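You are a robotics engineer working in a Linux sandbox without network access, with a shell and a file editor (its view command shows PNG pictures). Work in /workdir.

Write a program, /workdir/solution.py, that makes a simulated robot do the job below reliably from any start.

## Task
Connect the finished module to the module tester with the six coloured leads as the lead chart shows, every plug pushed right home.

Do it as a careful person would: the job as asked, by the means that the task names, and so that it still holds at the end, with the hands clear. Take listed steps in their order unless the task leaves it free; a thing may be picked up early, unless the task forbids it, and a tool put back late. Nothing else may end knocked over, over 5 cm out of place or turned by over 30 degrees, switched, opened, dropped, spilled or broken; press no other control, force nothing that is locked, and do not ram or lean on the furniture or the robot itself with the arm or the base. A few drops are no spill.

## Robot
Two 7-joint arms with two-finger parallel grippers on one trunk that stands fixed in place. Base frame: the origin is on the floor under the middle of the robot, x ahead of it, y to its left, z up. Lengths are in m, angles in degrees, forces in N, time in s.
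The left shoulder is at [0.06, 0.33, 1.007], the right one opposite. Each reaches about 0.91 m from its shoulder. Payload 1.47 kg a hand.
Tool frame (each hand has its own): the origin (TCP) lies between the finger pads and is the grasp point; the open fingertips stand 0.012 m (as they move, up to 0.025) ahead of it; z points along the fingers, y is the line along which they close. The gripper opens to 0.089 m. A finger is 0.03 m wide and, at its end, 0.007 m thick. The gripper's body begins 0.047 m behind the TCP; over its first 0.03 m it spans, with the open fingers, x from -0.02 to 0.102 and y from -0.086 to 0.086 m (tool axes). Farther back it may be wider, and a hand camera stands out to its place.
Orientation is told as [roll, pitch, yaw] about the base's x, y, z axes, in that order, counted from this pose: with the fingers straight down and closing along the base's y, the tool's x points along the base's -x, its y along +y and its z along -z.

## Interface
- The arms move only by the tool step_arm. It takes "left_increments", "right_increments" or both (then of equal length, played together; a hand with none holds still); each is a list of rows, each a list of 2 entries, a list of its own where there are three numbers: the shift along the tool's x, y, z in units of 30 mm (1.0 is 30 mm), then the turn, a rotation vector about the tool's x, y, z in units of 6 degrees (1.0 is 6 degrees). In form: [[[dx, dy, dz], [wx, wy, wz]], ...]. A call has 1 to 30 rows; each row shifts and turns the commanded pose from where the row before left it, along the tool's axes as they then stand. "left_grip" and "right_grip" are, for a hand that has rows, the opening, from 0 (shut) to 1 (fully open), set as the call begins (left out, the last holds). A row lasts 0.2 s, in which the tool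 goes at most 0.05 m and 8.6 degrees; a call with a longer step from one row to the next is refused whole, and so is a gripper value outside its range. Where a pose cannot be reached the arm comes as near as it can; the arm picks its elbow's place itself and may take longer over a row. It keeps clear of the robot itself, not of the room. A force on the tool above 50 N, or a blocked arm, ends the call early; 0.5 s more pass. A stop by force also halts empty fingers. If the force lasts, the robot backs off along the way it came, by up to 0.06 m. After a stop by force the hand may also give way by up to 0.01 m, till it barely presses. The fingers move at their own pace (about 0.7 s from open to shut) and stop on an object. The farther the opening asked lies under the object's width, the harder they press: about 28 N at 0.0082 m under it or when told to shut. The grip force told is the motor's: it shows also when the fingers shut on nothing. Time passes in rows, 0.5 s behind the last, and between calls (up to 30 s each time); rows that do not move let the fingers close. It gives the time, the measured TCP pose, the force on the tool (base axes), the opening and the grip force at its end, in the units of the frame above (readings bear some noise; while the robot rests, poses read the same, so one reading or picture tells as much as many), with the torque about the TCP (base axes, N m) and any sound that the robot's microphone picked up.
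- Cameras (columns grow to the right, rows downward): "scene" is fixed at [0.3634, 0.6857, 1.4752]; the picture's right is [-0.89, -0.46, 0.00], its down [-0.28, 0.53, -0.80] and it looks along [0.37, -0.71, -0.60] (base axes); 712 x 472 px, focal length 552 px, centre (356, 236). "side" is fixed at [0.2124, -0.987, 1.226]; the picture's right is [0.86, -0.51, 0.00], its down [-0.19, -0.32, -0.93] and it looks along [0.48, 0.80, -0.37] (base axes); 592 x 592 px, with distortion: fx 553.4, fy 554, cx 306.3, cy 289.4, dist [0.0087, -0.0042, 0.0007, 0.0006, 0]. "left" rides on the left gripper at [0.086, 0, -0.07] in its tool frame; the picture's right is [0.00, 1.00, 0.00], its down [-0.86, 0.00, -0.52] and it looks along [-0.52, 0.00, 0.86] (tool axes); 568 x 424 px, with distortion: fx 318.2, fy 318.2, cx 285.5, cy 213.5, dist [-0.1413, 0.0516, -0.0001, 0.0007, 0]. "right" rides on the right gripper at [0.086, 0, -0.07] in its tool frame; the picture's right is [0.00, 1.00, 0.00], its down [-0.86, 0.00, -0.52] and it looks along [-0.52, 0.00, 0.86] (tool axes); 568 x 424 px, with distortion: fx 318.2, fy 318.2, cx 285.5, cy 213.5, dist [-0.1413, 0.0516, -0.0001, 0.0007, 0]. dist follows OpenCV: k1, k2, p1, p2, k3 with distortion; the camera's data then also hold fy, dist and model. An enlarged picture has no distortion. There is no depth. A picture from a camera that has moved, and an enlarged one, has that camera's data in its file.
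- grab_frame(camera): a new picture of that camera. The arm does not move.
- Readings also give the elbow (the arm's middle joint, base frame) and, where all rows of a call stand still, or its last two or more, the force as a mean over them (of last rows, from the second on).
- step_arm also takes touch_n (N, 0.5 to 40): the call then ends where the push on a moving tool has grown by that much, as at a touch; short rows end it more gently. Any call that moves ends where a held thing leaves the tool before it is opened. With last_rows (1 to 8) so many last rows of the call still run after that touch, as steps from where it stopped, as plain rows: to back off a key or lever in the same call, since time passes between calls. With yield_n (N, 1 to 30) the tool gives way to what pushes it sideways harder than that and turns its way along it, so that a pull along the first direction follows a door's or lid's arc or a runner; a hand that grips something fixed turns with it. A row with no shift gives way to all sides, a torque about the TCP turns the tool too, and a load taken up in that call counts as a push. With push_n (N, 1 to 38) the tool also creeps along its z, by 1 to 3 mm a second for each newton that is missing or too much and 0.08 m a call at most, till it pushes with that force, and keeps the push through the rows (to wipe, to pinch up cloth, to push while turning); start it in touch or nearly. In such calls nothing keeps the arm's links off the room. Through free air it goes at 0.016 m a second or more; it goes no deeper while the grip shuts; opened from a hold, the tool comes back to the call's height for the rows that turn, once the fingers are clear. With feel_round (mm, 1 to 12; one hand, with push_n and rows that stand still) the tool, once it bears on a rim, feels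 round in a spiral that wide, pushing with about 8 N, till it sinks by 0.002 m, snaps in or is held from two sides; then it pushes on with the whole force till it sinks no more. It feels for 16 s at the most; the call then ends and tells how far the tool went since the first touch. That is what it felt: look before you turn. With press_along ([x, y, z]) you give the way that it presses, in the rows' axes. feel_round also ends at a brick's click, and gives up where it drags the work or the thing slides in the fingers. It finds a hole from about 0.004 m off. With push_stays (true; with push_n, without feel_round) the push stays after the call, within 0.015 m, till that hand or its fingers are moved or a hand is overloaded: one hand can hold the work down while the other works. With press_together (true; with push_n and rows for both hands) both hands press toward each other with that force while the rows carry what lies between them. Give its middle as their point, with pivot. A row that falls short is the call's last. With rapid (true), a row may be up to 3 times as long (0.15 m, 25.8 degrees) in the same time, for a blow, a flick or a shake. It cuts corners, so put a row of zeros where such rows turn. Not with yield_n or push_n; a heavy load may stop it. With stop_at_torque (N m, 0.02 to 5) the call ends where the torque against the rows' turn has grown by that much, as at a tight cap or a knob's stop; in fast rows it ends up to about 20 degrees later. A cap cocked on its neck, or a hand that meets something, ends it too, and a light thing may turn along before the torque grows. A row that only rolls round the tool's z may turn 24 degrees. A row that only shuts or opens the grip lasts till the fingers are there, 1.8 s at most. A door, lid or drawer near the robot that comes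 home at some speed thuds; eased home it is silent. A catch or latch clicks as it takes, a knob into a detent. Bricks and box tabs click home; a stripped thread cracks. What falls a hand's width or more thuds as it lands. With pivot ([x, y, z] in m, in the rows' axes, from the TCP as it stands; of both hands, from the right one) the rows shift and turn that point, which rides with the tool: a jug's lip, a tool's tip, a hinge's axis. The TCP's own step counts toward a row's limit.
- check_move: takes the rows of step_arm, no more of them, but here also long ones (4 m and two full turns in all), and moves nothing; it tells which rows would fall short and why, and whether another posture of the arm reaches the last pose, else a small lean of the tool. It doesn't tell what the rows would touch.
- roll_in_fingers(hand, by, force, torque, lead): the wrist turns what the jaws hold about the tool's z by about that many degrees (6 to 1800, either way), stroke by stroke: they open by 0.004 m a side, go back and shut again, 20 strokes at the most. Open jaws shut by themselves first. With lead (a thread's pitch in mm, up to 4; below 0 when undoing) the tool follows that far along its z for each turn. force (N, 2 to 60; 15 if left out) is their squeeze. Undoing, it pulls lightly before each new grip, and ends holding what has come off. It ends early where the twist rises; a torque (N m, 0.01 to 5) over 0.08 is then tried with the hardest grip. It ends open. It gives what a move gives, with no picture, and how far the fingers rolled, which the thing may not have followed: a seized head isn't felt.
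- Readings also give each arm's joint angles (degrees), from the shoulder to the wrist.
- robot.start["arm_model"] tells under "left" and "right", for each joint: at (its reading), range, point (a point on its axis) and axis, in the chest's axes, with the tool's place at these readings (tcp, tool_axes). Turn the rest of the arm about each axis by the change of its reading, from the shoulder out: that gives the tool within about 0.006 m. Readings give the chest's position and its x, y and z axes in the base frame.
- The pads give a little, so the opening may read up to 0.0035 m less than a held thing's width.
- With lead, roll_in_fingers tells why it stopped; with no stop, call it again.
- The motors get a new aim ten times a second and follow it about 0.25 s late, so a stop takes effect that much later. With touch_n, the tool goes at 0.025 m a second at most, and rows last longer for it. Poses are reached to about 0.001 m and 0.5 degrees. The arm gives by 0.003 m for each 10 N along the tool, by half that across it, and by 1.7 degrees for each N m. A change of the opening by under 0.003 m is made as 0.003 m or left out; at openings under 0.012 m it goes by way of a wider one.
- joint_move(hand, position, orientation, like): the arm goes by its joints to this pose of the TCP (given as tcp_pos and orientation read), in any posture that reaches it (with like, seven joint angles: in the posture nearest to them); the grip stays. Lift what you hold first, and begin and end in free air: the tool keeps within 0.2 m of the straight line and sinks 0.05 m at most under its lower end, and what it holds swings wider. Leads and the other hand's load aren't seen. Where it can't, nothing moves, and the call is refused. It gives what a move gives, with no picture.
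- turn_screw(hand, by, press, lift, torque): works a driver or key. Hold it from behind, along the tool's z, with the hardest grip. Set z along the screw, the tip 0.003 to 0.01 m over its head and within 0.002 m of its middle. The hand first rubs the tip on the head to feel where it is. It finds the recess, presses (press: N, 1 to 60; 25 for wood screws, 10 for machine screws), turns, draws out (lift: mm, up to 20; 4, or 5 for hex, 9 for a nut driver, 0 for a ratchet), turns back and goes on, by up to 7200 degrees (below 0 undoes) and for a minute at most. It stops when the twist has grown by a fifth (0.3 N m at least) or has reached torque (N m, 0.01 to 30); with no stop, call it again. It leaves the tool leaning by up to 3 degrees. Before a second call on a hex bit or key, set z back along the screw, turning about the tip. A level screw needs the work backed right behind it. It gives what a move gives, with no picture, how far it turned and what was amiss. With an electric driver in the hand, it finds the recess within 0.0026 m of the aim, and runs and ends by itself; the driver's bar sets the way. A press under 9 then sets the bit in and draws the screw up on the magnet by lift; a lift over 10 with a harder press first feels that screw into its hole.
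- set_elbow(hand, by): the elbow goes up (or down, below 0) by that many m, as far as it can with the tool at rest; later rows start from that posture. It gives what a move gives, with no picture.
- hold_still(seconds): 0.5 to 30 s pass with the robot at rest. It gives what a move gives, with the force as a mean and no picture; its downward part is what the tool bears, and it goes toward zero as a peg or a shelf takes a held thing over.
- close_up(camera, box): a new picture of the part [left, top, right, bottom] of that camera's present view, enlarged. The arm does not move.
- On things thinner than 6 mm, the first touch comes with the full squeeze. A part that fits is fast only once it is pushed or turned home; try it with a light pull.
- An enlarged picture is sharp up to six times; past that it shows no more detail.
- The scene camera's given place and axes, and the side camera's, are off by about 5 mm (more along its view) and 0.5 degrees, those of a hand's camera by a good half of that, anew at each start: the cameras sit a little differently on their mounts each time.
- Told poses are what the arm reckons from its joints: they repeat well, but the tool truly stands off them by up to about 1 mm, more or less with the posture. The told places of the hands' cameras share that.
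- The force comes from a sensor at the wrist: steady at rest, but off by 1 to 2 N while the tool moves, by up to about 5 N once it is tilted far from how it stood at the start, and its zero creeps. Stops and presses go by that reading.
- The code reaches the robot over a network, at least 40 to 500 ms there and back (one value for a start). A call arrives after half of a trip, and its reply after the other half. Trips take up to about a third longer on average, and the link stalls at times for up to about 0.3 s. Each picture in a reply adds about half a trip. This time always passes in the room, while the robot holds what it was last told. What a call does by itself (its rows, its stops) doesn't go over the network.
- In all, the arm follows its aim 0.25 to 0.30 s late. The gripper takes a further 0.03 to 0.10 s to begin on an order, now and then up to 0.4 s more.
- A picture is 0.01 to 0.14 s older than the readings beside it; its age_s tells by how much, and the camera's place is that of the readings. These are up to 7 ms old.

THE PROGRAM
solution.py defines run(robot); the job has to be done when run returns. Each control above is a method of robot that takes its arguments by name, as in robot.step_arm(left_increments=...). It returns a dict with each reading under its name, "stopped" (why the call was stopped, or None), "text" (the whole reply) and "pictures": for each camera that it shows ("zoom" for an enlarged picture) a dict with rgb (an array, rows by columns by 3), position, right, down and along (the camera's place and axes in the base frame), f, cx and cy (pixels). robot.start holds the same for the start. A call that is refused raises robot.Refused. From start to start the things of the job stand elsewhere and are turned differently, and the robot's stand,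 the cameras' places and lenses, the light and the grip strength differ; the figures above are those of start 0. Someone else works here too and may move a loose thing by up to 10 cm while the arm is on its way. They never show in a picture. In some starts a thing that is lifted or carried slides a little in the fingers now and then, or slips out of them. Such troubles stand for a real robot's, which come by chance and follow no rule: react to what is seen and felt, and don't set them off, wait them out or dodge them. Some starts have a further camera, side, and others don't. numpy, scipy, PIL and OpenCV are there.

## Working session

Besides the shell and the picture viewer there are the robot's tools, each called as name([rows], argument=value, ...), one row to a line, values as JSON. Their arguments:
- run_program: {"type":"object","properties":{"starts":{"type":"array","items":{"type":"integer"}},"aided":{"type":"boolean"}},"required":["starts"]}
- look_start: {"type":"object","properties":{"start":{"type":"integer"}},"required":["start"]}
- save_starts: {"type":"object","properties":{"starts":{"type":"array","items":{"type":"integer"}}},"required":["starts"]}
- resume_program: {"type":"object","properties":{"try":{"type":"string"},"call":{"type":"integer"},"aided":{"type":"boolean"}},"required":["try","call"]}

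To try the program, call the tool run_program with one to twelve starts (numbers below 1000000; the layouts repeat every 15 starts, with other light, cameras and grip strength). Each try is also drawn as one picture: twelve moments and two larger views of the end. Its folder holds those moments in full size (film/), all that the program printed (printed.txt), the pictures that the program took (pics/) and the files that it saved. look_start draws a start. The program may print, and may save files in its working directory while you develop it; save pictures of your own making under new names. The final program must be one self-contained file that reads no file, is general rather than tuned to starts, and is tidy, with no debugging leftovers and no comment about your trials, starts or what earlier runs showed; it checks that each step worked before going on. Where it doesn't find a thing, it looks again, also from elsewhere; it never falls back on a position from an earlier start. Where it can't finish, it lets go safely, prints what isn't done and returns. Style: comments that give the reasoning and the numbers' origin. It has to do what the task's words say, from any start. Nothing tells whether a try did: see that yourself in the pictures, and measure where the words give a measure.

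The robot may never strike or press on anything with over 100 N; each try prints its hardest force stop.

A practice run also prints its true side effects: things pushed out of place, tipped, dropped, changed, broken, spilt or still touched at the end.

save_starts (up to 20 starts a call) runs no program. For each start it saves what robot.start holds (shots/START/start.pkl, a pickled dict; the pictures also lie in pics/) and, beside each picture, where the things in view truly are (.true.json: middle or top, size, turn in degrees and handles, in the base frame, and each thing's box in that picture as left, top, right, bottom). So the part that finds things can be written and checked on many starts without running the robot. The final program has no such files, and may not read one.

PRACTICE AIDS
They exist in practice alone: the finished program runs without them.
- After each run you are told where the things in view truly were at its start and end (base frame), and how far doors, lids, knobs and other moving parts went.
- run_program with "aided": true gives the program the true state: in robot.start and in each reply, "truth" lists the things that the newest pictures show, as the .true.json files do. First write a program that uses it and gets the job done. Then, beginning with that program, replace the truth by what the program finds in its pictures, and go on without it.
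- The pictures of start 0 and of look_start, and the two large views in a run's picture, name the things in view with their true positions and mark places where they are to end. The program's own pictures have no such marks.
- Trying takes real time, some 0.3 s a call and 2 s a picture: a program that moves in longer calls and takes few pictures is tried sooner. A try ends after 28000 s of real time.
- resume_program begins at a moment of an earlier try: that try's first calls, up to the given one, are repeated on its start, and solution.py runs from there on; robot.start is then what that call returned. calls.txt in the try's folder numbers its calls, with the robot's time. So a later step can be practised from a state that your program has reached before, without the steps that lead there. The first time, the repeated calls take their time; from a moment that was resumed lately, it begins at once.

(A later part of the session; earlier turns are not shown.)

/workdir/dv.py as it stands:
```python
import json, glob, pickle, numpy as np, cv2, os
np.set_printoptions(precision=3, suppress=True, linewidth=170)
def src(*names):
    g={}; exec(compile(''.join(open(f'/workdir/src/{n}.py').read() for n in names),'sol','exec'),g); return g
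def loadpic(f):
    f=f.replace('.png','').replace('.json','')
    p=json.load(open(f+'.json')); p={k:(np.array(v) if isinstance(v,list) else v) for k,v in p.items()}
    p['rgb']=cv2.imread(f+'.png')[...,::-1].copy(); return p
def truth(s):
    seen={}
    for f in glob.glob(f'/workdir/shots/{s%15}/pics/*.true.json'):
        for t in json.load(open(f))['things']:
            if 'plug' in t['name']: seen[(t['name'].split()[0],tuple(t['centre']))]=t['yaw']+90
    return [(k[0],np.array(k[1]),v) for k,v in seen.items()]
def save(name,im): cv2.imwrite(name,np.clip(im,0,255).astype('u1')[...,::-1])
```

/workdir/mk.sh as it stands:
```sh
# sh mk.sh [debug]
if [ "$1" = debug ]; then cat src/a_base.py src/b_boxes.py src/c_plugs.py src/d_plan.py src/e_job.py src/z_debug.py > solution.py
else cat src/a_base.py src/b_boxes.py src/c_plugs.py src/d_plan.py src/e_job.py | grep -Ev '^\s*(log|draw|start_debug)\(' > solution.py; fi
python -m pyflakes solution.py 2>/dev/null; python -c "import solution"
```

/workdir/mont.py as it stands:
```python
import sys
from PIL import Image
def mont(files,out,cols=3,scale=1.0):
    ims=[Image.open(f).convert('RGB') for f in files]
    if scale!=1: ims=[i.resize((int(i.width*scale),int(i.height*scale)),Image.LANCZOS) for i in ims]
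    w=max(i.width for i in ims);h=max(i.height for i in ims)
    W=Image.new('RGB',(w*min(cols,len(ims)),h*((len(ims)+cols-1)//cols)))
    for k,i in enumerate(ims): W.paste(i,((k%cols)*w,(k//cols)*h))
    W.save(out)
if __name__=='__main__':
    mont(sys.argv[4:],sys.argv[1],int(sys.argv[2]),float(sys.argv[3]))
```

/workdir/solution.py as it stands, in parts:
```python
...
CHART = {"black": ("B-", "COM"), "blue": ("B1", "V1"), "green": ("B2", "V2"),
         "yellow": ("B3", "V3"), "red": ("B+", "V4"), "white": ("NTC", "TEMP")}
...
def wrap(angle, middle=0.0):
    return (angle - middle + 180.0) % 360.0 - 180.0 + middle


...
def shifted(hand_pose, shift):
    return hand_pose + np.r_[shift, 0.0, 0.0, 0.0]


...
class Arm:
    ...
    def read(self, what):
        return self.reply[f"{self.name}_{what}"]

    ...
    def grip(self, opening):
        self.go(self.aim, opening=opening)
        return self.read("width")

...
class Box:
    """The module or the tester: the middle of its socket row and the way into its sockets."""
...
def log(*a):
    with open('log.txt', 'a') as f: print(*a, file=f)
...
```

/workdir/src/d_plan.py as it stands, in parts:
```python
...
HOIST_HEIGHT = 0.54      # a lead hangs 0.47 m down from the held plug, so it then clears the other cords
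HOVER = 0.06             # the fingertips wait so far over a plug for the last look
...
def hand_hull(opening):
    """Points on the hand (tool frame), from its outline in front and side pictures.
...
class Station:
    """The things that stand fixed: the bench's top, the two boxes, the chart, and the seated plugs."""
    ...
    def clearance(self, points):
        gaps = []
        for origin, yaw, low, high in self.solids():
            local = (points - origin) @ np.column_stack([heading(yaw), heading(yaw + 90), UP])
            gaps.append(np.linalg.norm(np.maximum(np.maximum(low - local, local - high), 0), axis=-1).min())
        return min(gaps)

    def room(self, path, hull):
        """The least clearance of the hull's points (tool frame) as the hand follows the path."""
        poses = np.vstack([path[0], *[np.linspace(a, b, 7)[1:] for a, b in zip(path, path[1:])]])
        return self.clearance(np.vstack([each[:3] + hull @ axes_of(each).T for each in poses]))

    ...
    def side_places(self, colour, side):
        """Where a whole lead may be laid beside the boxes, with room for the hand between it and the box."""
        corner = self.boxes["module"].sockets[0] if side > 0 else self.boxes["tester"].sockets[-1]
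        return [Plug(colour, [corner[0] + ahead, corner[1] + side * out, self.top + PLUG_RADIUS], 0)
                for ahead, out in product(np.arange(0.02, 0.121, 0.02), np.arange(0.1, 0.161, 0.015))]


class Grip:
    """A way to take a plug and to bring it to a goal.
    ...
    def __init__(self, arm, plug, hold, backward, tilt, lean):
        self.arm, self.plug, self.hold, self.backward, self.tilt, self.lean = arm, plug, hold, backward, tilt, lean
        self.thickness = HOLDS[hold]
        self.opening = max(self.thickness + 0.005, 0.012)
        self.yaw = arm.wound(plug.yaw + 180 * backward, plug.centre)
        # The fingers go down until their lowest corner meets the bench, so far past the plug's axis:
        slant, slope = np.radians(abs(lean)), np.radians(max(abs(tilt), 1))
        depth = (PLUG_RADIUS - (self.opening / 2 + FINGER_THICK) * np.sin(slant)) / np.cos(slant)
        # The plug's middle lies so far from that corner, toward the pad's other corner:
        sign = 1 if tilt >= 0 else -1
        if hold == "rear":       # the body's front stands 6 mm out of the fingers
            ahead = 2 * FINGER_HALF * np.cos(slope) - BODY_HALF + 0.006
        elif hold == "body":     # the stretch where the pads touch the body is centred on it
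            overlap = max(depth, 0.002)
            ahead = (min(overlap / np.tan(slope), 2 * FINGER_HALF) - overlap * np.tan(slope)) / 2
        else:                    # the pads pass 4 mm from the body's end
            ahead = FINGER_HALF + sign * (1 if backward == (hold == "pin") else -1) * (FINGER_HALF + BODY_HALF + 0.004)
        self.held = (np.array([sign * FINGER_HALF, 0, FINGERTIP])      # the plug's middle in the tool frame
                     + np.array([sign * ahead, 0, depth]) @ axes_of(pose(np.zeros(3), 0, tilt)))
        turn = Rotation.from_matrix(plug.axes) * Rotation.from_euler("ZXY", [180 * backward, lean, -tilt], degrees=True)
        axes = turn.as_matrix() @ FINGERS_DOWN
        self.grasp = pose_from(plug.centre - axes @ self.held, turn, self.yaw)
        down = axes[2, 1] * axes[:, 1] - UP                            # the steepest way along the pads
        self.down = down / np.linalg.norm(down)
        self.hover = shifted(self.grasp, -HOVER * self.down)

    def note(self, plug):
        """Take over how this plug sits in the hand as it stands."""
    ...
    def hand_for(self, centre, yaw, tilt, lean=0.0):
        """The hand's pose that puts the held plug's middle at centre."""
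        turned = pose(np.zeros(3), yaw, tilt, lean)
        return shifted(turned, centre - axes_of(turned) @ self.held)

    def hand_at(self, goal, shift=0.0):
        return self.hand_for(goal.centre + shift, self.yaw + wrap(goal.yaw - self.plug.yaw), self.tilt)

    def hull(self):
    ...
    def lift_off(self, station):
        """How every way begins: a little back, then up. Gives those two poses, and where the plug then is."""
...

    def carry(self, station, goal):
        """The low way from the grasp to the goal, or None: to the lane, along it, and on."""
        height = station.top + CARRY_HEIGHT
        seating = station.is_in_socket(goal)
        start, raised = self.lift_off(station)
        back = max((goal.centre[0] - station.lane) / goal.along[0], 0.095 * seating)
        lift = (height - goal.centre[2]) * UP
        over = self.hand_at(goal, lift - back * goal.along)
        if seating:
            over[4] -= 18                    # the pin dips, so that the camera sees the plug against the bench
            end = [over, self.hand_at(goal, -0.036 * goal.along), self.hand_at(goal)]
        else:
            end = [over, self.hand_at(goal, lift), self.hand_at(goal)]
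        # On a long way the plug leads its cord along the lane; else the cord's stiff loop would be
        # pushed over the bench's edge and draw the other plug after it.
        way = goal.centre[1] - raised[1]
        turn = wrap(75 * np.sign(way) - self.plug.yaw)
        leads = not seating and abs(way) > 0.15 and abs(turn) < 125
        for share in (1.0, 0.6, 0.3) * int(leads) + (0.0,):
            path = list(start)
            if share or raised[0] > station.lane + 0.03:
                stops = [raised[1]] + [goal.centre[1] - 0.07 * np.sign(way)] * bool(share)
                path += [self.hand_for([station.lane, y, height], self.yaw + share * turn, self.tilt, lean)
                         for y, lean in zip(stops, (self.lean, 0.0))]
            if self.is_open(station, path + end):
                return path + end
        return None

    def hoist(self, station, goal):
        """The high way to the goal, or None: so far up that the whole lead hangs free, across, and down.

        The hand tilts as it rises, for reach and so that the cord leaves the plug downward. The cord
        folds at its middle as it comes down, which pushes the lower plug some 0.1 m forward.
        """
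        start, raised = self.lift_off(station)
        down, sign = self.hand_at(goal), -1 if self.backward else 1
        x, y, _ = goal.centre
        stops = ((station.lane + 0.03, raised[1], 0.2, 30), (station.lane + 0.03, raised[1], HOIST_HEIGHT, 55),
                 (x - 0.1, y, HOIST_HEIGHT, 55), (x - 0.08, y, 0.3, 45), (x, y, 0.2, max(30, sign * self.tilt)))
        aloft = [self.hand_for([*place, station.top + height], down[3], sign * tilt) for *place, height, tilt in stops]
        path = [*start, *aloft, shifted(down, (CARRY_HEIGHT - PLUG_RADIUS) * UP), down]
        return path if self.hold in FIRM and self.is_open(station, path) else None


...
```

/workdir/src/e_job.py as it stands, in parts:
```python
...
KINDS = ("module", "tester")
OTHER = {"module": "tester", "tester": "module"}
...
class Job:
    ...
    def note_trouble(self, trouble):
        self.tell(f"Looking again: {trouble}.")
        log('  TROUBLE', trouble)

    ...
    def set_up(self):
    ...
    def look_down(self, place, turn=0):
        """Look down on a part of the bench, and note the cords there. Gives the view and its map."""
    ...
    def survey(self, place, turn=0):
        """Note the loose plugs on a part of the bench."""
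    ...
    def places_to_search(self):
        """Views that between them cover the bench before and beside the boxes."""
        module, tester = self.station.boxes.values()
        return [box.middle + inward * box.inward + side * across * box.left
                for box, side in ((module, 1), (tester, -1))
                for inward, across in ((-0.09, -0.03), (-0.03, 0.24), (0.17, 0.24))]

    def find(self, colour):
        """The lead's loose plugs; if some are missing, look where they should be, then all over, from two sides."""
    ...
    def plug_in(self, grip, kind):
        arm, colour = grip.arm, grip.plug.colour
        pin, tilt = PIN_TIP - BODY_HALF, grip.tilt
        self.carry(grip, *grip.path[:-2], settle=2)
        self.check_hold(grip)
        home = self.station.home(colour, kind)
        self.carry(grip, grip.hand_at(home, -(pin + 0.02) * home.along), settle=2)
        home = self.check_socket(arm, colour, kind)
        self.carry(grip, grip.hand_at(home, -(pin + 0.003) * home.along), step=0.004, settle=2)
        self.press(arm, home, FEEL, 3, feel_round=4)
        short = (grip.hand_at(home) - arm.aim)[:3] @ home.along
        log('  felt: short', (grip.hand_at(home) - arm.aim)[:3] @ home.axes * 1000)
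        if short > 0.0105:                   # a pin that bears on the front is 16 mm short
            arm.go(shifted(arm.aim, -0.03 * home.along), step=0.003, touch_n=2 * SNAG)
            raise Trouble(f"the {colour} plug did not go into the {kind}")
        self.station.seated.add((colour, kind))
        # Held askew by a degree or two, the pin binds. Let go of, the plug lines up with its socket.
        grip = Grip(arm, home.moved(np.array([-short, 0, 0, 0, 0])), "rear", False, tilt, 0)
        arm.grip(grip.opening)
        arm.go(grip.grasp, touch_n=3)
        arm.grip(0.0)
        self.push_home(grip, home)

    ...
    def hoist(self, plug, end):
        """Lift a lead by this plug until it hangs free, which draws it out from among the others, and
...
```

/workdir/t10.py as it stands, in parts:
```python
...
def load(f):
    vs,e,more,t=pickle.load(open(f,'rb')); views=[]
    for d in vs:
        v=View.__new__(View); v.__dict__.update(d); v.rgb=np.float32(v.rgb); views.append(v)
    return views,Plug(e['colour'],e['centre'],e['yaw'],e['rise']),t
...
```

View /workdir/v/m.png

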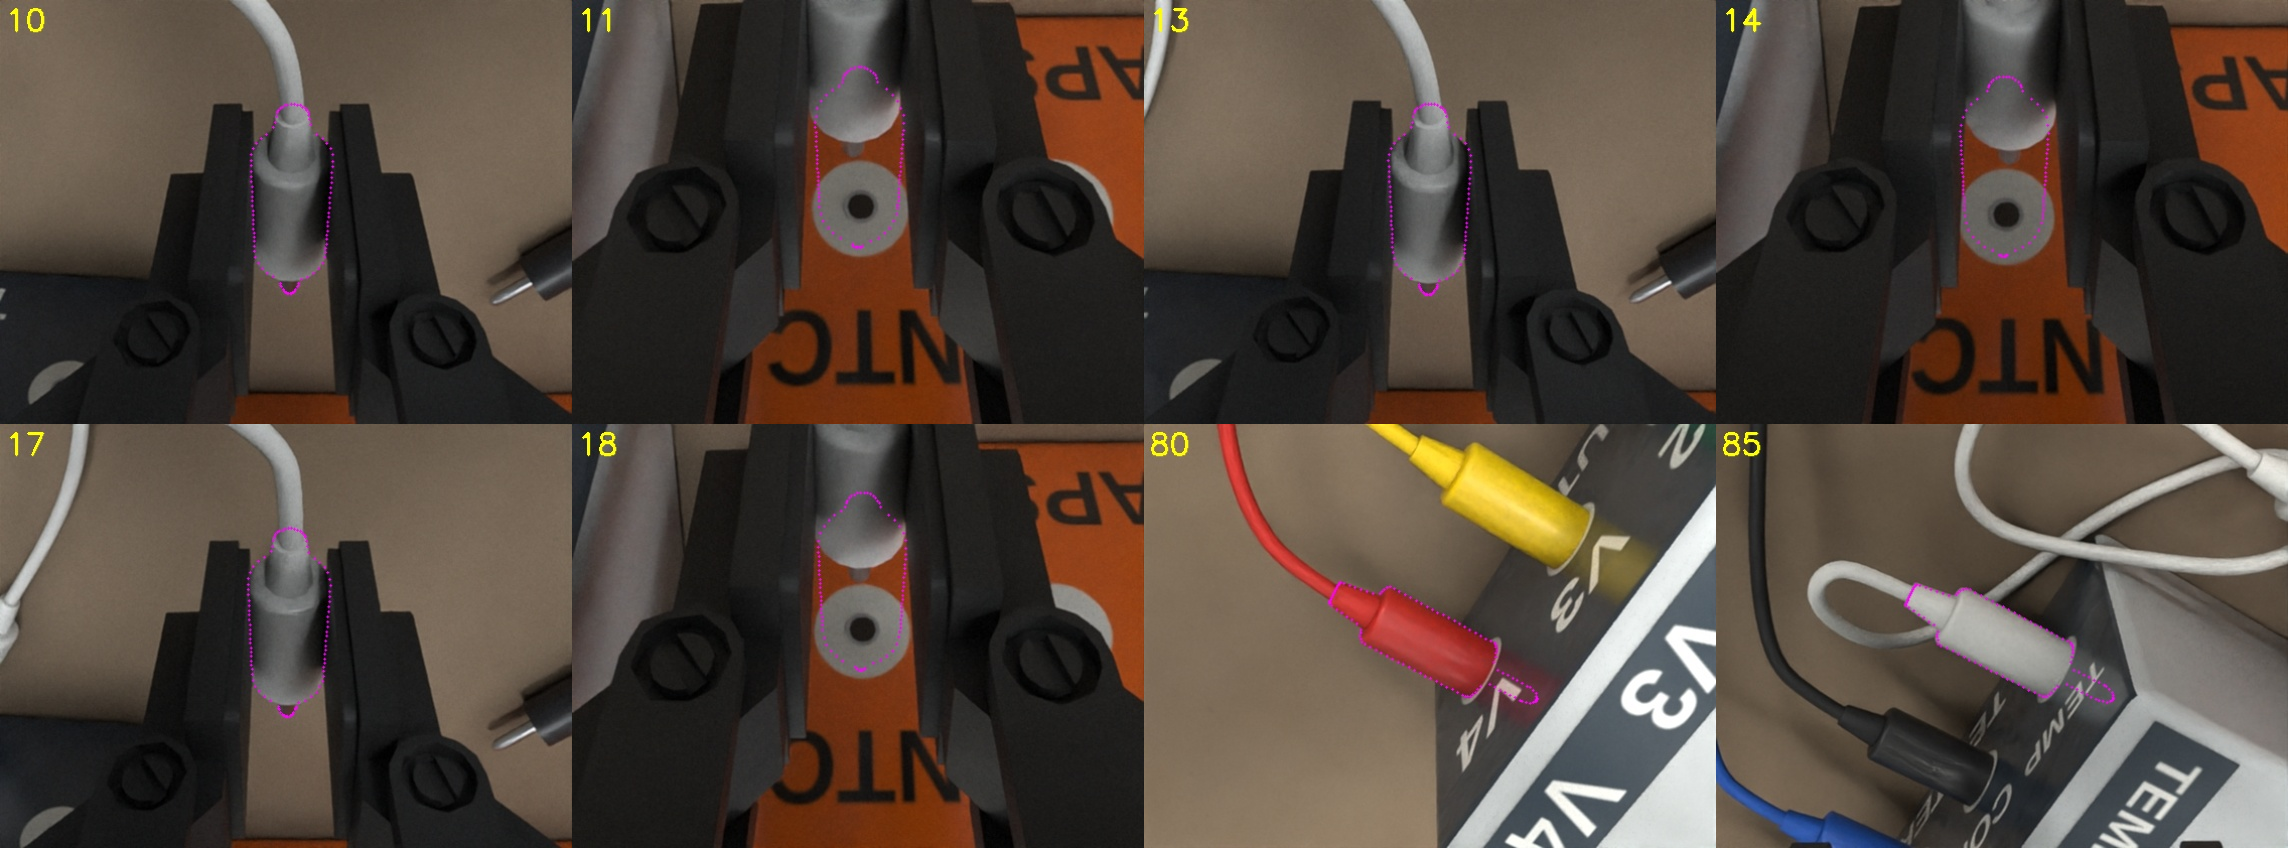

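```bash
cd /workdir && python - <<'E'
def sub(f,a,b):
    s=open(f).read(); assert s.count(a)==1,(f,a,s.count(a)); open(f,'w').write(s.replace(a,b))
J='src/e_job.py'; D='src/d_plan.py'
sub(D,'''        The hand tilts as it rises, for reach and so that the cord leaves the plug downward. The cord
        folds at its middle as it comes down, which pushes the lower plug some 0.1 m forward.
''','''        The hand tilts as it rises, for reach and so that the cord leaves the plug downward. When the
        lower plug has touched down, the hand draws back, so that the cord's fold falls toward the robot.
''')
sub(D,'''        stops = ((station.lane + 0.03, raised[1], 0.2, 30), (station.lane + 0.03, raised[1], HOIST_HEIGHT, 55),
                 (x - 0.1, y, HOIST_HEIGHT, 55), (x - 0.08, y, 0.3, 45), (x, y, 0.2, max(30, sign * self.tilt)))
''','''        lane, least = station.lane + 0.03, max(sign * self.tilt, 0)
        stops = ((lane, raised[1], 0.2, 30), (lane, raised[1], HOIST_HEIGHT, 55), (x - 0.06, y, HOIST_HEIGHT, 55),
                 (x - 0.06, y, 0.48, 55), (x - 0.28, y, 0.34, 30), (x - 0.24, y, 0.2, 15), (x - 0.1, y, 0.12, least))
''')
sub(D,'''np.arange(0.02, 0.121, 0.02), np.arange(0.1, 0.161, 0.015))]''','''np.arange(0.02, 0.101, 0.02), np.arange(0.1, 0.161, 0.015))]''')
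sub(D,'''        self.hover = shifted(self.grasp, -HOVER * self.down)
''','''        self.hover = shifted(self.grasp, -HOVER * self.down)
        self.goal_lean = 0
''')
sub(D,'''        return self.hand_for(goal.centre + shift, self.yaw + wrap(goal.yaw - self.plug.yaw), self.tilt)
''','''        return self.hand_for(goal.centre + shift, self.yaw + wrap(goal.yaw - self.plug.yaw), self.tilt, self.goal_lean)
''')
sub(D,'''        start, raised = self.lift_off(station)
        back = max(''','''        start, raised = self.lift_off(station)
        # Where one box stands before the other, the knuckles get past its corner only by leaning away.
        for self.goal_lean in (0, 7, -7, 0) * seating:
            if station.room([self.hand_at(goal, -0.036 * goal.along), self.hand_at(goal)],
                            hand_hull(self.opening)[:KNUCKLES][FINGERS:]) > 0.006:
                break
        back = max(''')
sub(J,'''"rear", False, tilt, 0)''','''"rear", False, tilt, grip.goal_lean)''')
E
cat > t18.py <<'E'
from dv import *
import solution as S
globals().update({k:getattr(S,k) for k in dir(S) if not k.startswith('__')})
class R: start=pickle.load(open('shots/0/start.pkl','rb'))
L=pickle.load(open('layouts.pkl','rb'))
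for s in sorted(L):
    job=Job(R); st=Station(*[Box(k,*v) for k,v in L[s][0].items()]); out=[]
    for c,kind in (('white','module'),('white','tester'),('red','module'),('black','tester')):
        home=st.home(c,kind); st.seated=set(product(CHART,KINDS))-{(c,kind)} if c!='white' else {(c,OTHER[kind])}
        r=[]
        for tilt in (4,10,16):
            g=Grip(job.arms[0],home,'rear',False,tilt,0); q=[]
            for g.goal_lean in (0,7,-7):
                h=hand_hull(g.opening)
                q.append(round(1000*st.room([g.hand_at(home,-.036*home.along),g.hand_at(home)],h)))
            r.append('/'.join(map(str,q)))
        out.append(f'{c[0]}{kind[0]} '+' '.join(r))
    print(s,' | '.join(out))
E
sh mk.sh; python t18.py
```

```text
0 wm 6/6/6 6/6/6 6/6/6 | wt 6/6/6 6/6/6 6/6/6 | rm 5/4/4 5/4/4 5/4/4 | bt 5/4/4 5/4/4 5/4/4
1 wm 6/3/6 6/4/6 6/6/6 | wt 6/6/6 6/6/6 6/6/6 | rm 5/4/4 5/4/4 5/4/4 | bt 5/4/4 5/4/4 5/4/4
2 wm 6/6/6 6/6/6 6/6/6 | wt 3/4/0 4/6/0 6/6/4 | rm 5/4/4 5/4/4 5/4/4 | bt 5/4/4 5/4/4 5/4/4
3 wm 6/6/6 6/6/6 6/6/6 | wt 6/6/6 6/6/6 6/6/6 | rm 5/4/4 5/4/4 5/4/4 | bt 5/4/4 5/4/4 5/4/4
4 wm 6/6/6 6/6/6 6/6/6 | wt 6/6/5 6/6/6 6/6/6 | rm 5/4/4 5/4/4 5/4/4 | bt 5/4/4 5/4/4 5/4/4
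5 wm 3/0/6 3/0/6 2/0/6 | wt 6/6/6 6/6/6 6/6/6 | rm 5/4/4 5/4/4 5/4/4 | bt 5/4/4 5/4/4 5/4/4
6 wm 6/2/6 6/5/6 6/6/6 | wt 6/6/6 6/6/6 6/6/6 | rm 5/4/4 5/4/4 5/4/4 | bt 5/4/4 5/4/4 5/4/4
7 wm 6/6/6 6/6/6 6/6/6 | wt 6/6/6 6/6/6 6/6/6 | rm 5/4/4 5/4/4 5/4/4 | bt 5/4/4 5/4/4 5/4/4
8 wm 6/6/6 6/6/6 6/6/6 | wt 6/6/6 6/6/6 6/6/6 | rm 5/4/4 5/4/4 5/4/4 | bt 5/4/4 5/4/4 5/4/4
9 wm 6/6/6 6/6/6 6/6/6 | wt 6/6/5 6/6/6 6/6/6 | rm 5/4/4 5/4/4 5/4/4 | bt 5/4/4 5/4/4 5/4/4
10 wm 4/1/6 6/6/6 6/6/6 | wt 6/6/6 6/6/6 6/6/6 | rm 5/4/4 5/4/4 5/4/4 | bt 5/4/4 5/4/4 5/4/4
11 wm 6/3/6 6/4/6 6/4/6 | wt 6/6/6 6/6/6 6/6/6 | rm 5/4/4 5/4/4 5/4/4 | bt 5/4/4 5/4/4 5/4/4
12 wm 6/4/6 6/4/6 6/6/6 | wt 6/6/6 6/6/6 6/6/6 | rm 5/4/4 5/4/4 5/4/4 | bt 5/4/4 5/4/4 5/4/4
13 wm 6/6/6 6/6/6 6/6/6 | wt 6/6/6 6/6/6 6/6/6 | rm 5/4/4 5/4/4 5/4/4 | bt 5/4/4 5/4/4 5/4/4
14 wm 6/6/6 6/6/6 6/6/6 | wt 6/6/3 6/6/4 6/6/5 | rm 5/4/4 5/4/4 5/4/4 | bt 5/4/4 5/4/4 5/4/4
```

```bash
cd /workdir && python - <<'E'
def sub(f,a,b):
    s=open(f).read(); assert s.count(a)==1,(f,a,s.count(a)); open(f,'w').write(s.replace(a,b))
J='src/e_job.py'; D='src/d_plan.py'
sub(D,'''        # Where one box stands before the other, the knuckles get past its corner only by leaning away.
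        for self.goal_lean in (0, 7, -7, 0) * seating:
            if station.room([self.hand_at(goal, -0.036 * goal.along), self.hand_at(goal)],
                            hand_hull(self.opening)[:KNUCKLES][FINGERS:]) > 0.006:
                break
''','''        self.goal_lean = self.lean_for(station, goal) if seating else 0
''')
sub(D,'''    def carry(self, station, goal):''','''    def lean_for(self, station, home):
        """Where one box stands before the other, the knuckles get past its corner only by leaning away."""
        def worth(lean):
            way_in = [self.hand_for(home.centre - out * home.along, home.yaw, self.tilt, lean) for out in (0.036, 0)]
            return station.room(way_in, hand_hull(self.opening)) - 0.0001 * abs(lean)

        return max((0, 7, -7), key=worth)

    def carry(self, station, goal):''')
E
sh mk.sh;  awk 'length>120' solution.py; python t17.py | cut -c1-220
cat > src/x_rec.py <<'E'


def work(self):
    self.set_up()
    for place in self.places_to_search():
        self.survey(place)
    for colour, k in (('green', 4), ('yellow', 1)):
        plugs = sorted(self.find(colour), key=lambda plug: -self.station.clearance(plug.centre))
        try:
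            log('hoisted', any(self.hoist(plug, kind) for plug, kind in zip(plugs, KINDS)))
        except Trouble as t:
            self.note_trouble(t)
        view, _ = self.look_down(self.places_to_search()[k])
        cv2.imwrite(f'h_{colour}.jpg', view.rgb.astype('u1')[::-1, ::-1, ::-1])
Job.work = work
E
sh mk.sh debug; cat src/x_rec.py >> solution.py; python -c "import solution"
```

```text
0 black {} | white {'green': 258} | yellow [0.05 0.37] lbodyB0/0->[0.02 0.33] x=0.71 | green [ 0.04 -0.34] rbodyB0/0->[ 0.02 -0.33] x=0.71
1 black {} | white {} | yellow [0.1  0.39] lbodyB-10/0->[0.03 0.33] x=0.73 | green [ 0.14 -0.35] rbodyB-20/0->[-0.   -0.33] x=0.70
2 black {} | white {'green': 724, 'red': 96} | yellow [0.11 0.36] lbodyB-10/0->[0.03 0.33] x=0.71 | green [ 0.11 -0.34] rbodyB-10/0->[ 0.12 -0.36] x=0.80
3 black {'yellow': 789} | white {} | yellow [0.08 0.35] lbodyB0/0->[0.04 0.33] x=0.70 | green [ 0.12 -0.34] rbodyB-10/0->[ 0.06 -0.33] x=0.72
4 black {} | white {} | yellow [0.12 0.38] lbodyB-10/0->[0.09 0.33] x=0.77 | green [ 0.15 -0.37] rbodyB-20/0->[ 0.07 -0.35] x=0.75
5 black {} | white {'green': 912, 'red': 337} | yellow [0.06 0.36] lbodyB0/0->[0.05 0.32] x=0.76 | green [ 0.01 -0.38] rbodyB-10/0->[ 0.08 -0.32] x=0.78
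6 black {} | white {} | yellow [0.05 0.38] lbodyB0/0->[0.04 0.33] x=0.74 | green [ 0.11 -0.35] rbodyB-20/0->[ 0.01 -0.33] x=0.71
7 black {'yellow': 354} | white {'green': 637} | yellow [-0.    0.37] lbodyB0/0->[0.01 0.39] x=0.69 | green [ 0.09 -0.35] rbodyB-10/0->[ 0.12 -0.33] x=0.80
8 black {'yellow': 338} | white {} | yellow [0.03 0.34] lbodyB0/0->[0.07 0.33] x=0.74 | green [ 0.25 -0.34] rbodyB-50/0->[ 0.11 -0.34] x=0.78
9 black {} | white {'green': 805} | yellow [0.19 0.38] lbodyB-40/0->[0.03 0.32] x=0.71 | green [-0.02 -0.34] rbodyB0/0->[ 0.03 -0.32] x=0.71
10 black {} | white {} | yellow [0.19 0.35] lbodyB-30/0->[0.02 0.32] x=0.70 | green [ 0.14 -0.36] rbodyB-20/0->[ 0.09 -0.32] x=0.77
11 black {} | white {} | yellow [0.16 0.35] lbodyB-20/0->[0.11 0.33] x=0.79 | green [ 0.   -0.34] rbodyB-10/0->[ 0.01 -0.39] x=0.68
12 black {} | white {} | yellow [-0.    0.37] lbodyB0/0->[0.03 0.33] x=0.71 | green [ 0.17 -0.37] rbodyB-30/0->[ 0.01 -0.33] x=0.69
13 black {'yellow': 17} | white {} | yellow [-0.02  0.36] lbodyB0/0->[0.01 0.33] x=0.70 | green [ 0.08 -0.34] rbodyB-10/0->[ 0.02 -0.35] x=0.71
14 black {'yellow': 484} | white {} | yellow [0.11 0.36] lbodyB-10/0->[0.02 0.34] x=0.69 | green [ 0.21 -0.38] rbodyB-30/0->[ 0.03 -0.34] x=0.70
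```

run_program(starts=[1005,1007,1010,1012,1013,1014], aided=true)

```text
start 1005: the program ran to its end; ended at 303 s after 104 calls; force stops 0; side effects: none; picture: runs/023_start1005/film.png
truly, at the start (base frame, m): black test lead middle [0.645, 0.029, 0.743]; black test plug middle [0.639, -0.101, 0.747], turned 160.0 degrees; black test plug middle [0.586, -0.082, 0.747], turned 160.0 degrees; blue test lead middle [0.79, 0.343, 0.743]; blue test plug middle [0.913, 0.308, 0.747], turned -119.0 degrees; blue test plug middle [0.887, 0.259, 0.747], turned -119.0 degrees; green test lead middle [0.614, -0.412, 0.745]; green test plug middle [0.74, -0.418, 0.747], turned -102.0 degrees; green test plug middle [0.73, -0.472, 0.747], turned -104.0 degrees; yellow test lead middle [0.608, 0.215, 0.743]; yellow test plug middle [0.734, 0.241, 0.747], turned -91.0 degrees; yellow test plug middle [0.733, 0.185, 0.747], turned -91.0 degrees; red test lead middle [0.721, -0.57, 0.743]; red test plug middle [0.84, -0.521, 0.747], turned -80.0 degrees; red test plug middle [0.849, -0.577, 0.747], turned -80.0 degrees; white test lead middle [0.566, -0.29, 0.744]
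truly, at the end (base frame, m): black test lead middle [0.645, 0.029, 0.743]; black test plug middle [0.639, -0.101, 0.747], turned 160.0 degrees; black test plug middle [0.586, -0.082, 0.747], turned 160.0 degrees; blue test lead middle [0.79, 0.343, 0.743]; blue test plug middle [0.913, 0.308, 0.747], turned -119.0 degrees; blue test plug middle [0.887, 0.259, 0.747], turned -119.0 degrees; green test lead middle [0.523, -0.462, 0.678]; green test plug middle [0.492, -0.466, 0.487], turned 3.0 degrees; green test plug middle [0.687, -0.457, 0.748], turned 82.0 degrees; yellow test lead middle [0.585, 0.206, 0.743]; yellow test plug middle [0.728, 0.195, 0.747], turned -99.0 degrees; yellow test plug middle [0.677, 0.167, 0.748], turned -79.0 degrees; red test lead middle [0.721, -0.57, 0.743]; red test plug middle [0.84, -0.521, 0.747], turned -80.0 degrees; red test plug middle [0.849, -0.577, 0.747], turned -80.0 degrees; white test lead middle [0.62, -0.343, 0.743]
   92 s  Lifting the green lead clear of the others.
   92 s  The right hand takes the green plug for the module by its body, to lay it at [ 0.789 -0.46 ].
  200 s  Lifting the yellow lead clear of the others.
  200 s  The left hand takes the yellow plug for the module by its body, to lay it at [0.727 0.197].
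  303 s  Not done: black in B-, black in COM, blue in B1, blue in V1, green in B2, green in V2, yellow in B3, yellow in V3, red in B+, red in V4, white in NTC, white in TEMP.

start 1007: the program ran to its end; ended at 323 s after 102 calls; force stops 0; side effects: none; picture: runs/023_start1007/film.png
truly, at the start (base frame, m): black test lead middle [0.567, 0.15, 0.743]; black test plug middle [0.586, 0.023, 0.747], turned 176.0 degrees; black test plug middle [0.53, 0.027, 0.747], turned 176.0 degrees; blue test lead middle [0.766, 0.391, 0.743]; blue test plug middle [0.889, 0.356, 0.747], turned -119.0 degrees; blue test plug middle [0.862, 0.306, 0.747], turned -119.0 degrees; green test lead middle [0.679, -0.333, 0.745]; green test plug middle [0.809, -0.325, 0.747], turned -102.0 degrees; green test plug middle [0.796, -0.38, 0.747], turned -103.0 degrees; yellow test lead middle [0.661, 0.316, 0.743]; yellow test plug middle [0.79, 0.319, 0.747], turned -102.0 degrees; yellow test plug middle [0.778, 0.264, 0.747], turned -102.0 degrees; red test lead middle [0.575, -0.378, 0.743]; red test plug middle [0.697, -0.417, 0.747], turned -120.0 degrees; red test plug middle [0.669, -0.465, 0.747], turned -120.0 degrees; white test lead middle [0.648, -0.312, 0.744]
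truly, at the end (base frame, m): black test lead middle [0.567, 0.15, 0.743]; black test plug middle [0.586, 0.023, 0.747], turned 176.0 degrees; black test plug middle [0.53, 0.027, 0.747], turned 176.0 degrees; blue test lead middle [0.766, 0.391, 0.743]; blue test plug middle [0.889, 0.356, 0.747], turned -119.0 degrees; blue test plug middle [0.862, 0.306, 0.747], turned -119.0 degrees; green test lead middle [0.685, -0.491, 0.746]; green test plug middle [0.671, -0.358, 0.749], turned -19.0 degrees; green test plug middle [0.787, -0.393, 0.748], turned -24.0 degrees; yellow test lead middle [0.527, 0.3, 0.678]; yellow test plug middle [0.691, 0.287, 0.748], turned -80.0 degrees; yellow test plug middle [0.495, 0.305, 0.487], turned 176.0 degrees; red test lead middle [0.575, -0.379, 0.743]; red test plug middle [0.697, -0.418, 0.748], turned -120.0 degrees; red test plug middle [0.669, -0.465, 0.748], turned -120.0 degrees; white test lead middle [0.613, -0.325, 0.746]
   95 s  Lifting the green lead clear of the others.
   95 s  The right hand takes the green plug for the module by its body, to lay it at [ 0.798 -0.392].
  214 s  Lifting the yellow lead clear of the others.
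  214 s  The left hand takes the yellow plug for the module by its body, to lay it at [0.69  0.289].
  323 s  Not done: black in B-, black in COM, blue in B1, blue in V1, green in B2, green in V2, yellow in B3, yellow in V3, red in B+, red in V4, white in NTC, white in TEMP.

start 1010: the program ran to its end; ended at 318 s after 102 calls; force stops 0; side effects: none; picture: runs/023_start1010/film.png
truly, at the start (base frame, m): black test lead middle [0.663, 0.184, 0.743]; black test plug middle [0.644, 0.056, 0.747], turned 159.0 degrees; black test plug middle [0.593, 0.078, 0.747], turned 158.0 degrees; blue test lead middle [0.676, 0.436, 0.743]; blue test plug middle [0.786, 0.507, 0.747], turned -69.0 degrees; blue test plug middle [0.8, 0.456, 0.747], turned -71.0 degrees; green test lead middle [0.592, -0.331, 0.746]; green test plug middle [0.71, -0.283, 0.748], turned -85.0 degrees; green test plug middle [0.722, -0.355, 0.748], turned -98.0 degrees; yellow test lead middle [0.642, 0.384, 0.744]; yellow test plug middle [0.771, 0.381, 0.747], turned -97.0 degrees; yellow test plug middle [0.758, 0.333, 0.747], turned -102.0 degrees; red test lead middle [0.677, -0.4, 0.743]; red test plug middle [0.805, -0.391, 0.747], turned -98.0 degrees; red test plug middle [0.797, -0.446, 0.747], turned -98.0 degrees; white test lead middle [0.599, -0.295, 0.745]
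truly, at the end (base frame, m): black test lead middle [0.663, 0.184, 0.743]; black test plug middle [0.644, 0.056, 0.747], turned 159.0 degrees; black test plug middle [0.593, 0.078, 0.747], turned 158.0 degrees; blue test lead middle [0.676, 0.436, 0.743]; blue test plug middle [0.786, 0.507, 0.747], turned -69.0 degrees; blue test plug middle [0.8, 0.456, 0.748], turned -70.0 degrees; green test lead middle [0.654, -0.404, 0.744]; green test plug middle [0.638, -0.289, 0.748], turned -33.0 degrees; green test plug middle [0.776, -0.304, 0.748], turned -37.0 degrees; yellow test lead middle [0.616, 0.355, 0.744]; yellow test plug middle [0.759, 0.343, 0.748], turned -102.0 degrees; yellow test plug middle [0.706, 0.294, 0.748], turned -92.0 degrees; red test lead middle [0.677, -0.4, 0.743]; red test plug middle [0.805, -0.391, 0.748], turned -98.0 degrees; red test plug middle [0.797, -0.446, 0.748], turned -98.0 degrees; white test lead middle [0.644, -0.29, 0.745]
   97 s  Lifting the green lead clear of the others.
   97 s  The right hand takes the green plug for the module by its body, to lay it at [ 0.785 -0.305].
  212 s  Lifting the yellow lead clear of the others.
  212 s  The left hand takes the yellow plug for the module by its body, to lay it at [0.756 0.343].
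  318 s  Not done: black in B-, black in COM, blue in B1, blue in V1, green in B2, green in V2, yellow in B3, yellow in V3, red in B+, red in V4, white in NTC, white in TEMP.

start 1012: the program ran to its end; ended at 300 s after 102 calls; force stops 0; side effects: none; picture: runs/023_start1012/film.png
truly, at the start (base frame, m): black test lead middle [0.597, 0.219, 0.744]; black test plug middle [0.634, 0.101, 0.747], turned -176.0 degrees; black test plug middle [0.579, 0.087, 0.747], turned -179.0 degrees; blue test lead middle [0.786, 0.271, 0.743]; blue test plug middle [0.89, 0.342, 0.747], turned -63.0 degrees; blue test plug middle [0.915, 0.291, 0.747], turned -63.0 degrees; green test lead middle [0.654, -0.342, 0.743]; green test plug middle [0.777, -0.378, 0.747], turned -92.0 degrees; yellow test lead middle [0.56, 0.345, 0.743]; yellow test plug middle [0.689, 0.338, 0.747], turned -106.0 degrees; yellow test plug middle [0.672, 0.287, 0.748], turned -101.0 degrees; red test lead middle [0.583, -0.475, 0.743]; red test plug middle [0.701, -0.425, 0.747], turned -80.0 degrees; red test plug middle [0.711, -0.481, 0.747], turned -80.0 degrees; white test lead middle [0.583, -0.291, 0.744]; white test plug middle [0.554, -0.165, 0.747], turned 0.0 degrees
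truly, at the end (base frame, m): black test lead middle [0.631, 0.22, 0.745]; black test plug middle [0.657, 0.104, 0.748], turned 18.0 degrees; black test plug middle [0.605, 0.095, 0.748], turned -14.0 degrees; blue test lead middle [0.786, 0.271, 0.743]; blue test plug middle [0.89, 0.342, 0.747], turned -63.0 degrees; blue test plug middle [0.915, 0.291, 0.747], turned -63.0 degrees; green test lead middle [0.631, -0.427, 0.757]; green test plug middle [0.59, -0.358, 0.753], turned 61.0 degrees; green test plug middle [0.803, -0.366, 0.747], turned -76.0 degrees; yellow test lead middle [0.571, 0.361, 0.743]; yellow test plug middle [0.713, 0.355, 0.748], turned -97.0 degrees; yellow test plug middle [0.67, 0.329, 0.748], turned -80.0 degrees; red test lead middle [0.583, -0.475, 0.743]; red test plug middle [0.702, -0.429, 0.748], turned -81.0 degrees; red test plug middle [0.711, -0.481, 0.747], turned -80.0 degrees; white test lead middle [0.572, -0.291, 0.743]
   85 s  Lifting the green lead clear of the others.
   85 s  The right hand takes the green plug for the module by its body, to lay it at [ 0.801 -0.366].
  198 s  Lifting the yellow lead clear of the others.
  198 s  The left hand takes the yellow plug for the module by its body, to lay it at [0.711 0.357].
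  300 s  Not done: black in B-, black in COM, blue in B1, blue in V1, green in B2, green in V2, yellow in B3, yellow in V3, red in B+, red in V4, white in NTC, white in TEMP.

start 1013: the program ran to its end; ended at 310 s after 102 calls; force stops 0; side effects: none; picture: runs/023_start1013/film.png
truly, at the start (base frame, m): black test lead middle [0.558, 0.27, 0.744]; black test plug middle [0.585, 0.145, 0.747], turned 179.0 degrees; black test plug middle [0.53, 0.145, 0.747], turned 179.0 degrees; blue test lead middle [0.536, 0.455, 0.743]; blue test plug middle [0.642, 0.528, 0.747], turned -68.0 degrees; blue test plug middle [0.663, 0.476, 0.747], turned -68.0 degrees; green test lead middle [0.793, -0.265, 0.743]; green test plug middle [0.912, -0.217, 0.747], turned -81.0 degrees; green test plug middle [0.921, -0.273, 0.747], turned -81.0 degrees; yellow test lead middle [0.584, 0.365, 0.744]; yellow test plug middle [0.706, 0.406, 0.747], turned -84.0 degrees; yellow test plug middle [0.712, 0.351, 0.747], turned -83.0 degrees; red test lead middle [0.601, -0.411, 0.743]; red test plug middle [0.699, -0.328, 0.747], turned -62.0 degrees; red test plug middle [0.725, -0.377, 0.747], turned -62.0 degrees; white test lead middle [0.639, -0.143, 0.743]
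truly, at the end (base frame, m): black test lead middle [0.569, 0.276, 0.743]; black test plug middle [0.584, 0.15, 0.748], turned 174.0 degrees; black test plug middle [0.538, 0.151, 0.748], turned 174.0 degrees; blue test lead middle [0.536, 0.456, 0.743]; blue test plug middle [0.642, 0.528, 0.747], turned -68.0 degrees; blue test plug middle [0.663, 0.476, 0.748], turned -69.0 degrees; green test lead middle [0.622, -0.314, 0.745]; green test plug middle [0.603, -0.181, 0.748], turned -43.0 degrees; green test plug middle [0.785, -0.274, 0.748], turned -69.0 degrees; yellow test lead middle [0.596, 0.435, 0.747]; yellow test plug middle [0.746, 0.397, 0.747], turned -109.0 degrees; yellow test plug middle [0.643, 0.335, 0.747], turned -115.0 degrees; red test lead middle [0.601, -0.411, 0.743]; red test plug middle [0.699, -0.328, 0.748], turned -62.0 degrees; red test plug middle [0.725, -0.377, 0.747], turned -62.0 degrees; white test lead middle [0.639, -0.143, 0.743]
   85 s  Lifting the green lead clear of the others.
   85 s  The right hand takes the green plug for the module by its body, to lay it at [ 0.784 -0.276].
  204 s  Lifting the yellow lead clear of the others.
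  204 s  The left hand takes the yellow plug for the module by its body, to lay it at [0.743 0.398].
  310 s  Not done: black in B-, black in COM, blue in B1, blue in V1, green in B2, green in V2, yellow in B3, yellow in V3, red in B+, red in V4, white in NTC, white in TEMP.

start 1014: the program ran to its end; ended at 307 s after 102 calls; force stops 0; side effects: none; picture: runs/023_start1014/film.png
truly, at the start (base frame, m): black test lead middle [0.56, 0.122, 0.743]; black test plug middle [0.612, 0.004, 0.747], turned -169.0 degrees; black test plug middle [0.557, -0.007, 0.747], turned -169.0 degrees; blue test lead middle [0.753, 0.401, 0.743]; blue test plug middle [0.869, 0.456, 0.747], turned -77.0 degrees; blue test plug middle [0.881, 0.402, 0.747], turned -77.0 degrees; green test lead middle [0.536, -0.354, 0.743]; green test plug middle [0.66, -0.319, 0.747], turned -86.0 degrees; green test plug middle [0.663, -0.376, 0.747], turned -87.0 degrees; yellow test lead middle [0.779, 0.265, 0.743]; yellow test plug middle [0.874, 0.346, 0.747], turned -56.0 degrees; yellow test plug middle [0.906, 0.301, 0.747], turned -56.0 degrees; red test lead middle [0.769, -0.406, 0.743]; red test plug middle [0.886, -0.353, 0.747], turned -78.0 degrees; red test plug middle [0.897, -0.408, 0.747], turned -78.0 degrees; white test lead middle [0.633, -0.254, 0.743]
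truly, at the end (base frame, m): black test lead middle [0.56, 0.122, 0.743]; black test plug middle [0.612, 0.004, 0.747], turned -169.0 degrees; black test plug middle [0.557, -0.007, 0.747], turned -169.0 degrees; blue test lead middle [0.753, 0.401, 0.743]; blue test plug middle [0.869, 0.456, 0.747], turned -77.0 degrees; blue test plug middle [0.881, 0.402, 0.747], turned -77.0 degrees; green test lead middle [0.59, -0.409, 0.743]; green test plug middle [0.687, -0.363, 0.748], turned -94.0 degrees; green test plug middle [0.731, -0.401, 0.748], turned -83.0 degrees; yellow test lead middle [0.534, 0.306, 0.684]; yellow test plug middle [0.703, 0.306, 0.748], turned -67.0 degrees; yellow test plug middle [0.495, 0.309, 0.498], turned 179.0 degrees; red test lead middle [0.769, -0.404, 0.743]; red test plug middle [0.897, -0.408, 0.747], turned -78.0 degrees; white test lead middle [0.626, -0.256, 0.743]; white test plug middle [0.571, -0.142, 0.747], turned 16.0 degrees
   85 s  Lifting the green lead clear of the others.
   85 s  The right hand takes the green plug for the module by its body, to lay it at [ 0.727 -0.404].
  194 s  Lifting the yellow lead clear of the others.
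  194 s  The left hand takes the yellow plug for the module by its body, to lay it at [0.753 0.304].
  307 s  Not done: black in B-, black in COM, blue in B1, blue in V1, green in B2, green in V2, yellow in B3, yellow in V3, red in B+, red in V4, white in NTC, white in TEMP.
```

```bash
cd /workdir; for s in 1005 1007 1010 1012 1013 1014; do echo $s $(ls -l --time-style=full-iso runs/023_start$s/*.jpg | awk '{print $7}' | sort | cut -c1-8); grep -h 'NOTE\|TROUB\|laid' runs/023_start$s/log.txt | tr '\n' '|'; echo; done; python mont.py v/m.png 4 0.85 $(for s in 1005 1007 1010 1012 1013 1014; do echo runs/023_start$s/h_green.jpg runs/023_start$s/h_yellow.jpg; done)
```

```text
1005 13:48:40 13:52:09 13:52:46 13:55:47
  laid 0.5 True|  laid 0.3 True|
1007 13:49:33 13:53:08 13:53:37 13:57:21
  laid 1.5 True|  NOTE heard thud 196.2|  laid 0.5 True|
1010 13:48:43 13:52:15 13:52:53 13:56:13
  laid 1.0 True|  laid 3.2 True|
1012 13:49:24 13:52:49 13:53:22 13:56:42
  laid 0.5 False|  laid 0.7 True|
1013 13:48:29 13:51:58 13:52:34 13:55:52
  laid 2.0 True|  laid 0.9 True|
1014 13:48:32 13:51:49 13:52:29 13:56:18
  laid 2.0 True|  laid 0.4 True|
```

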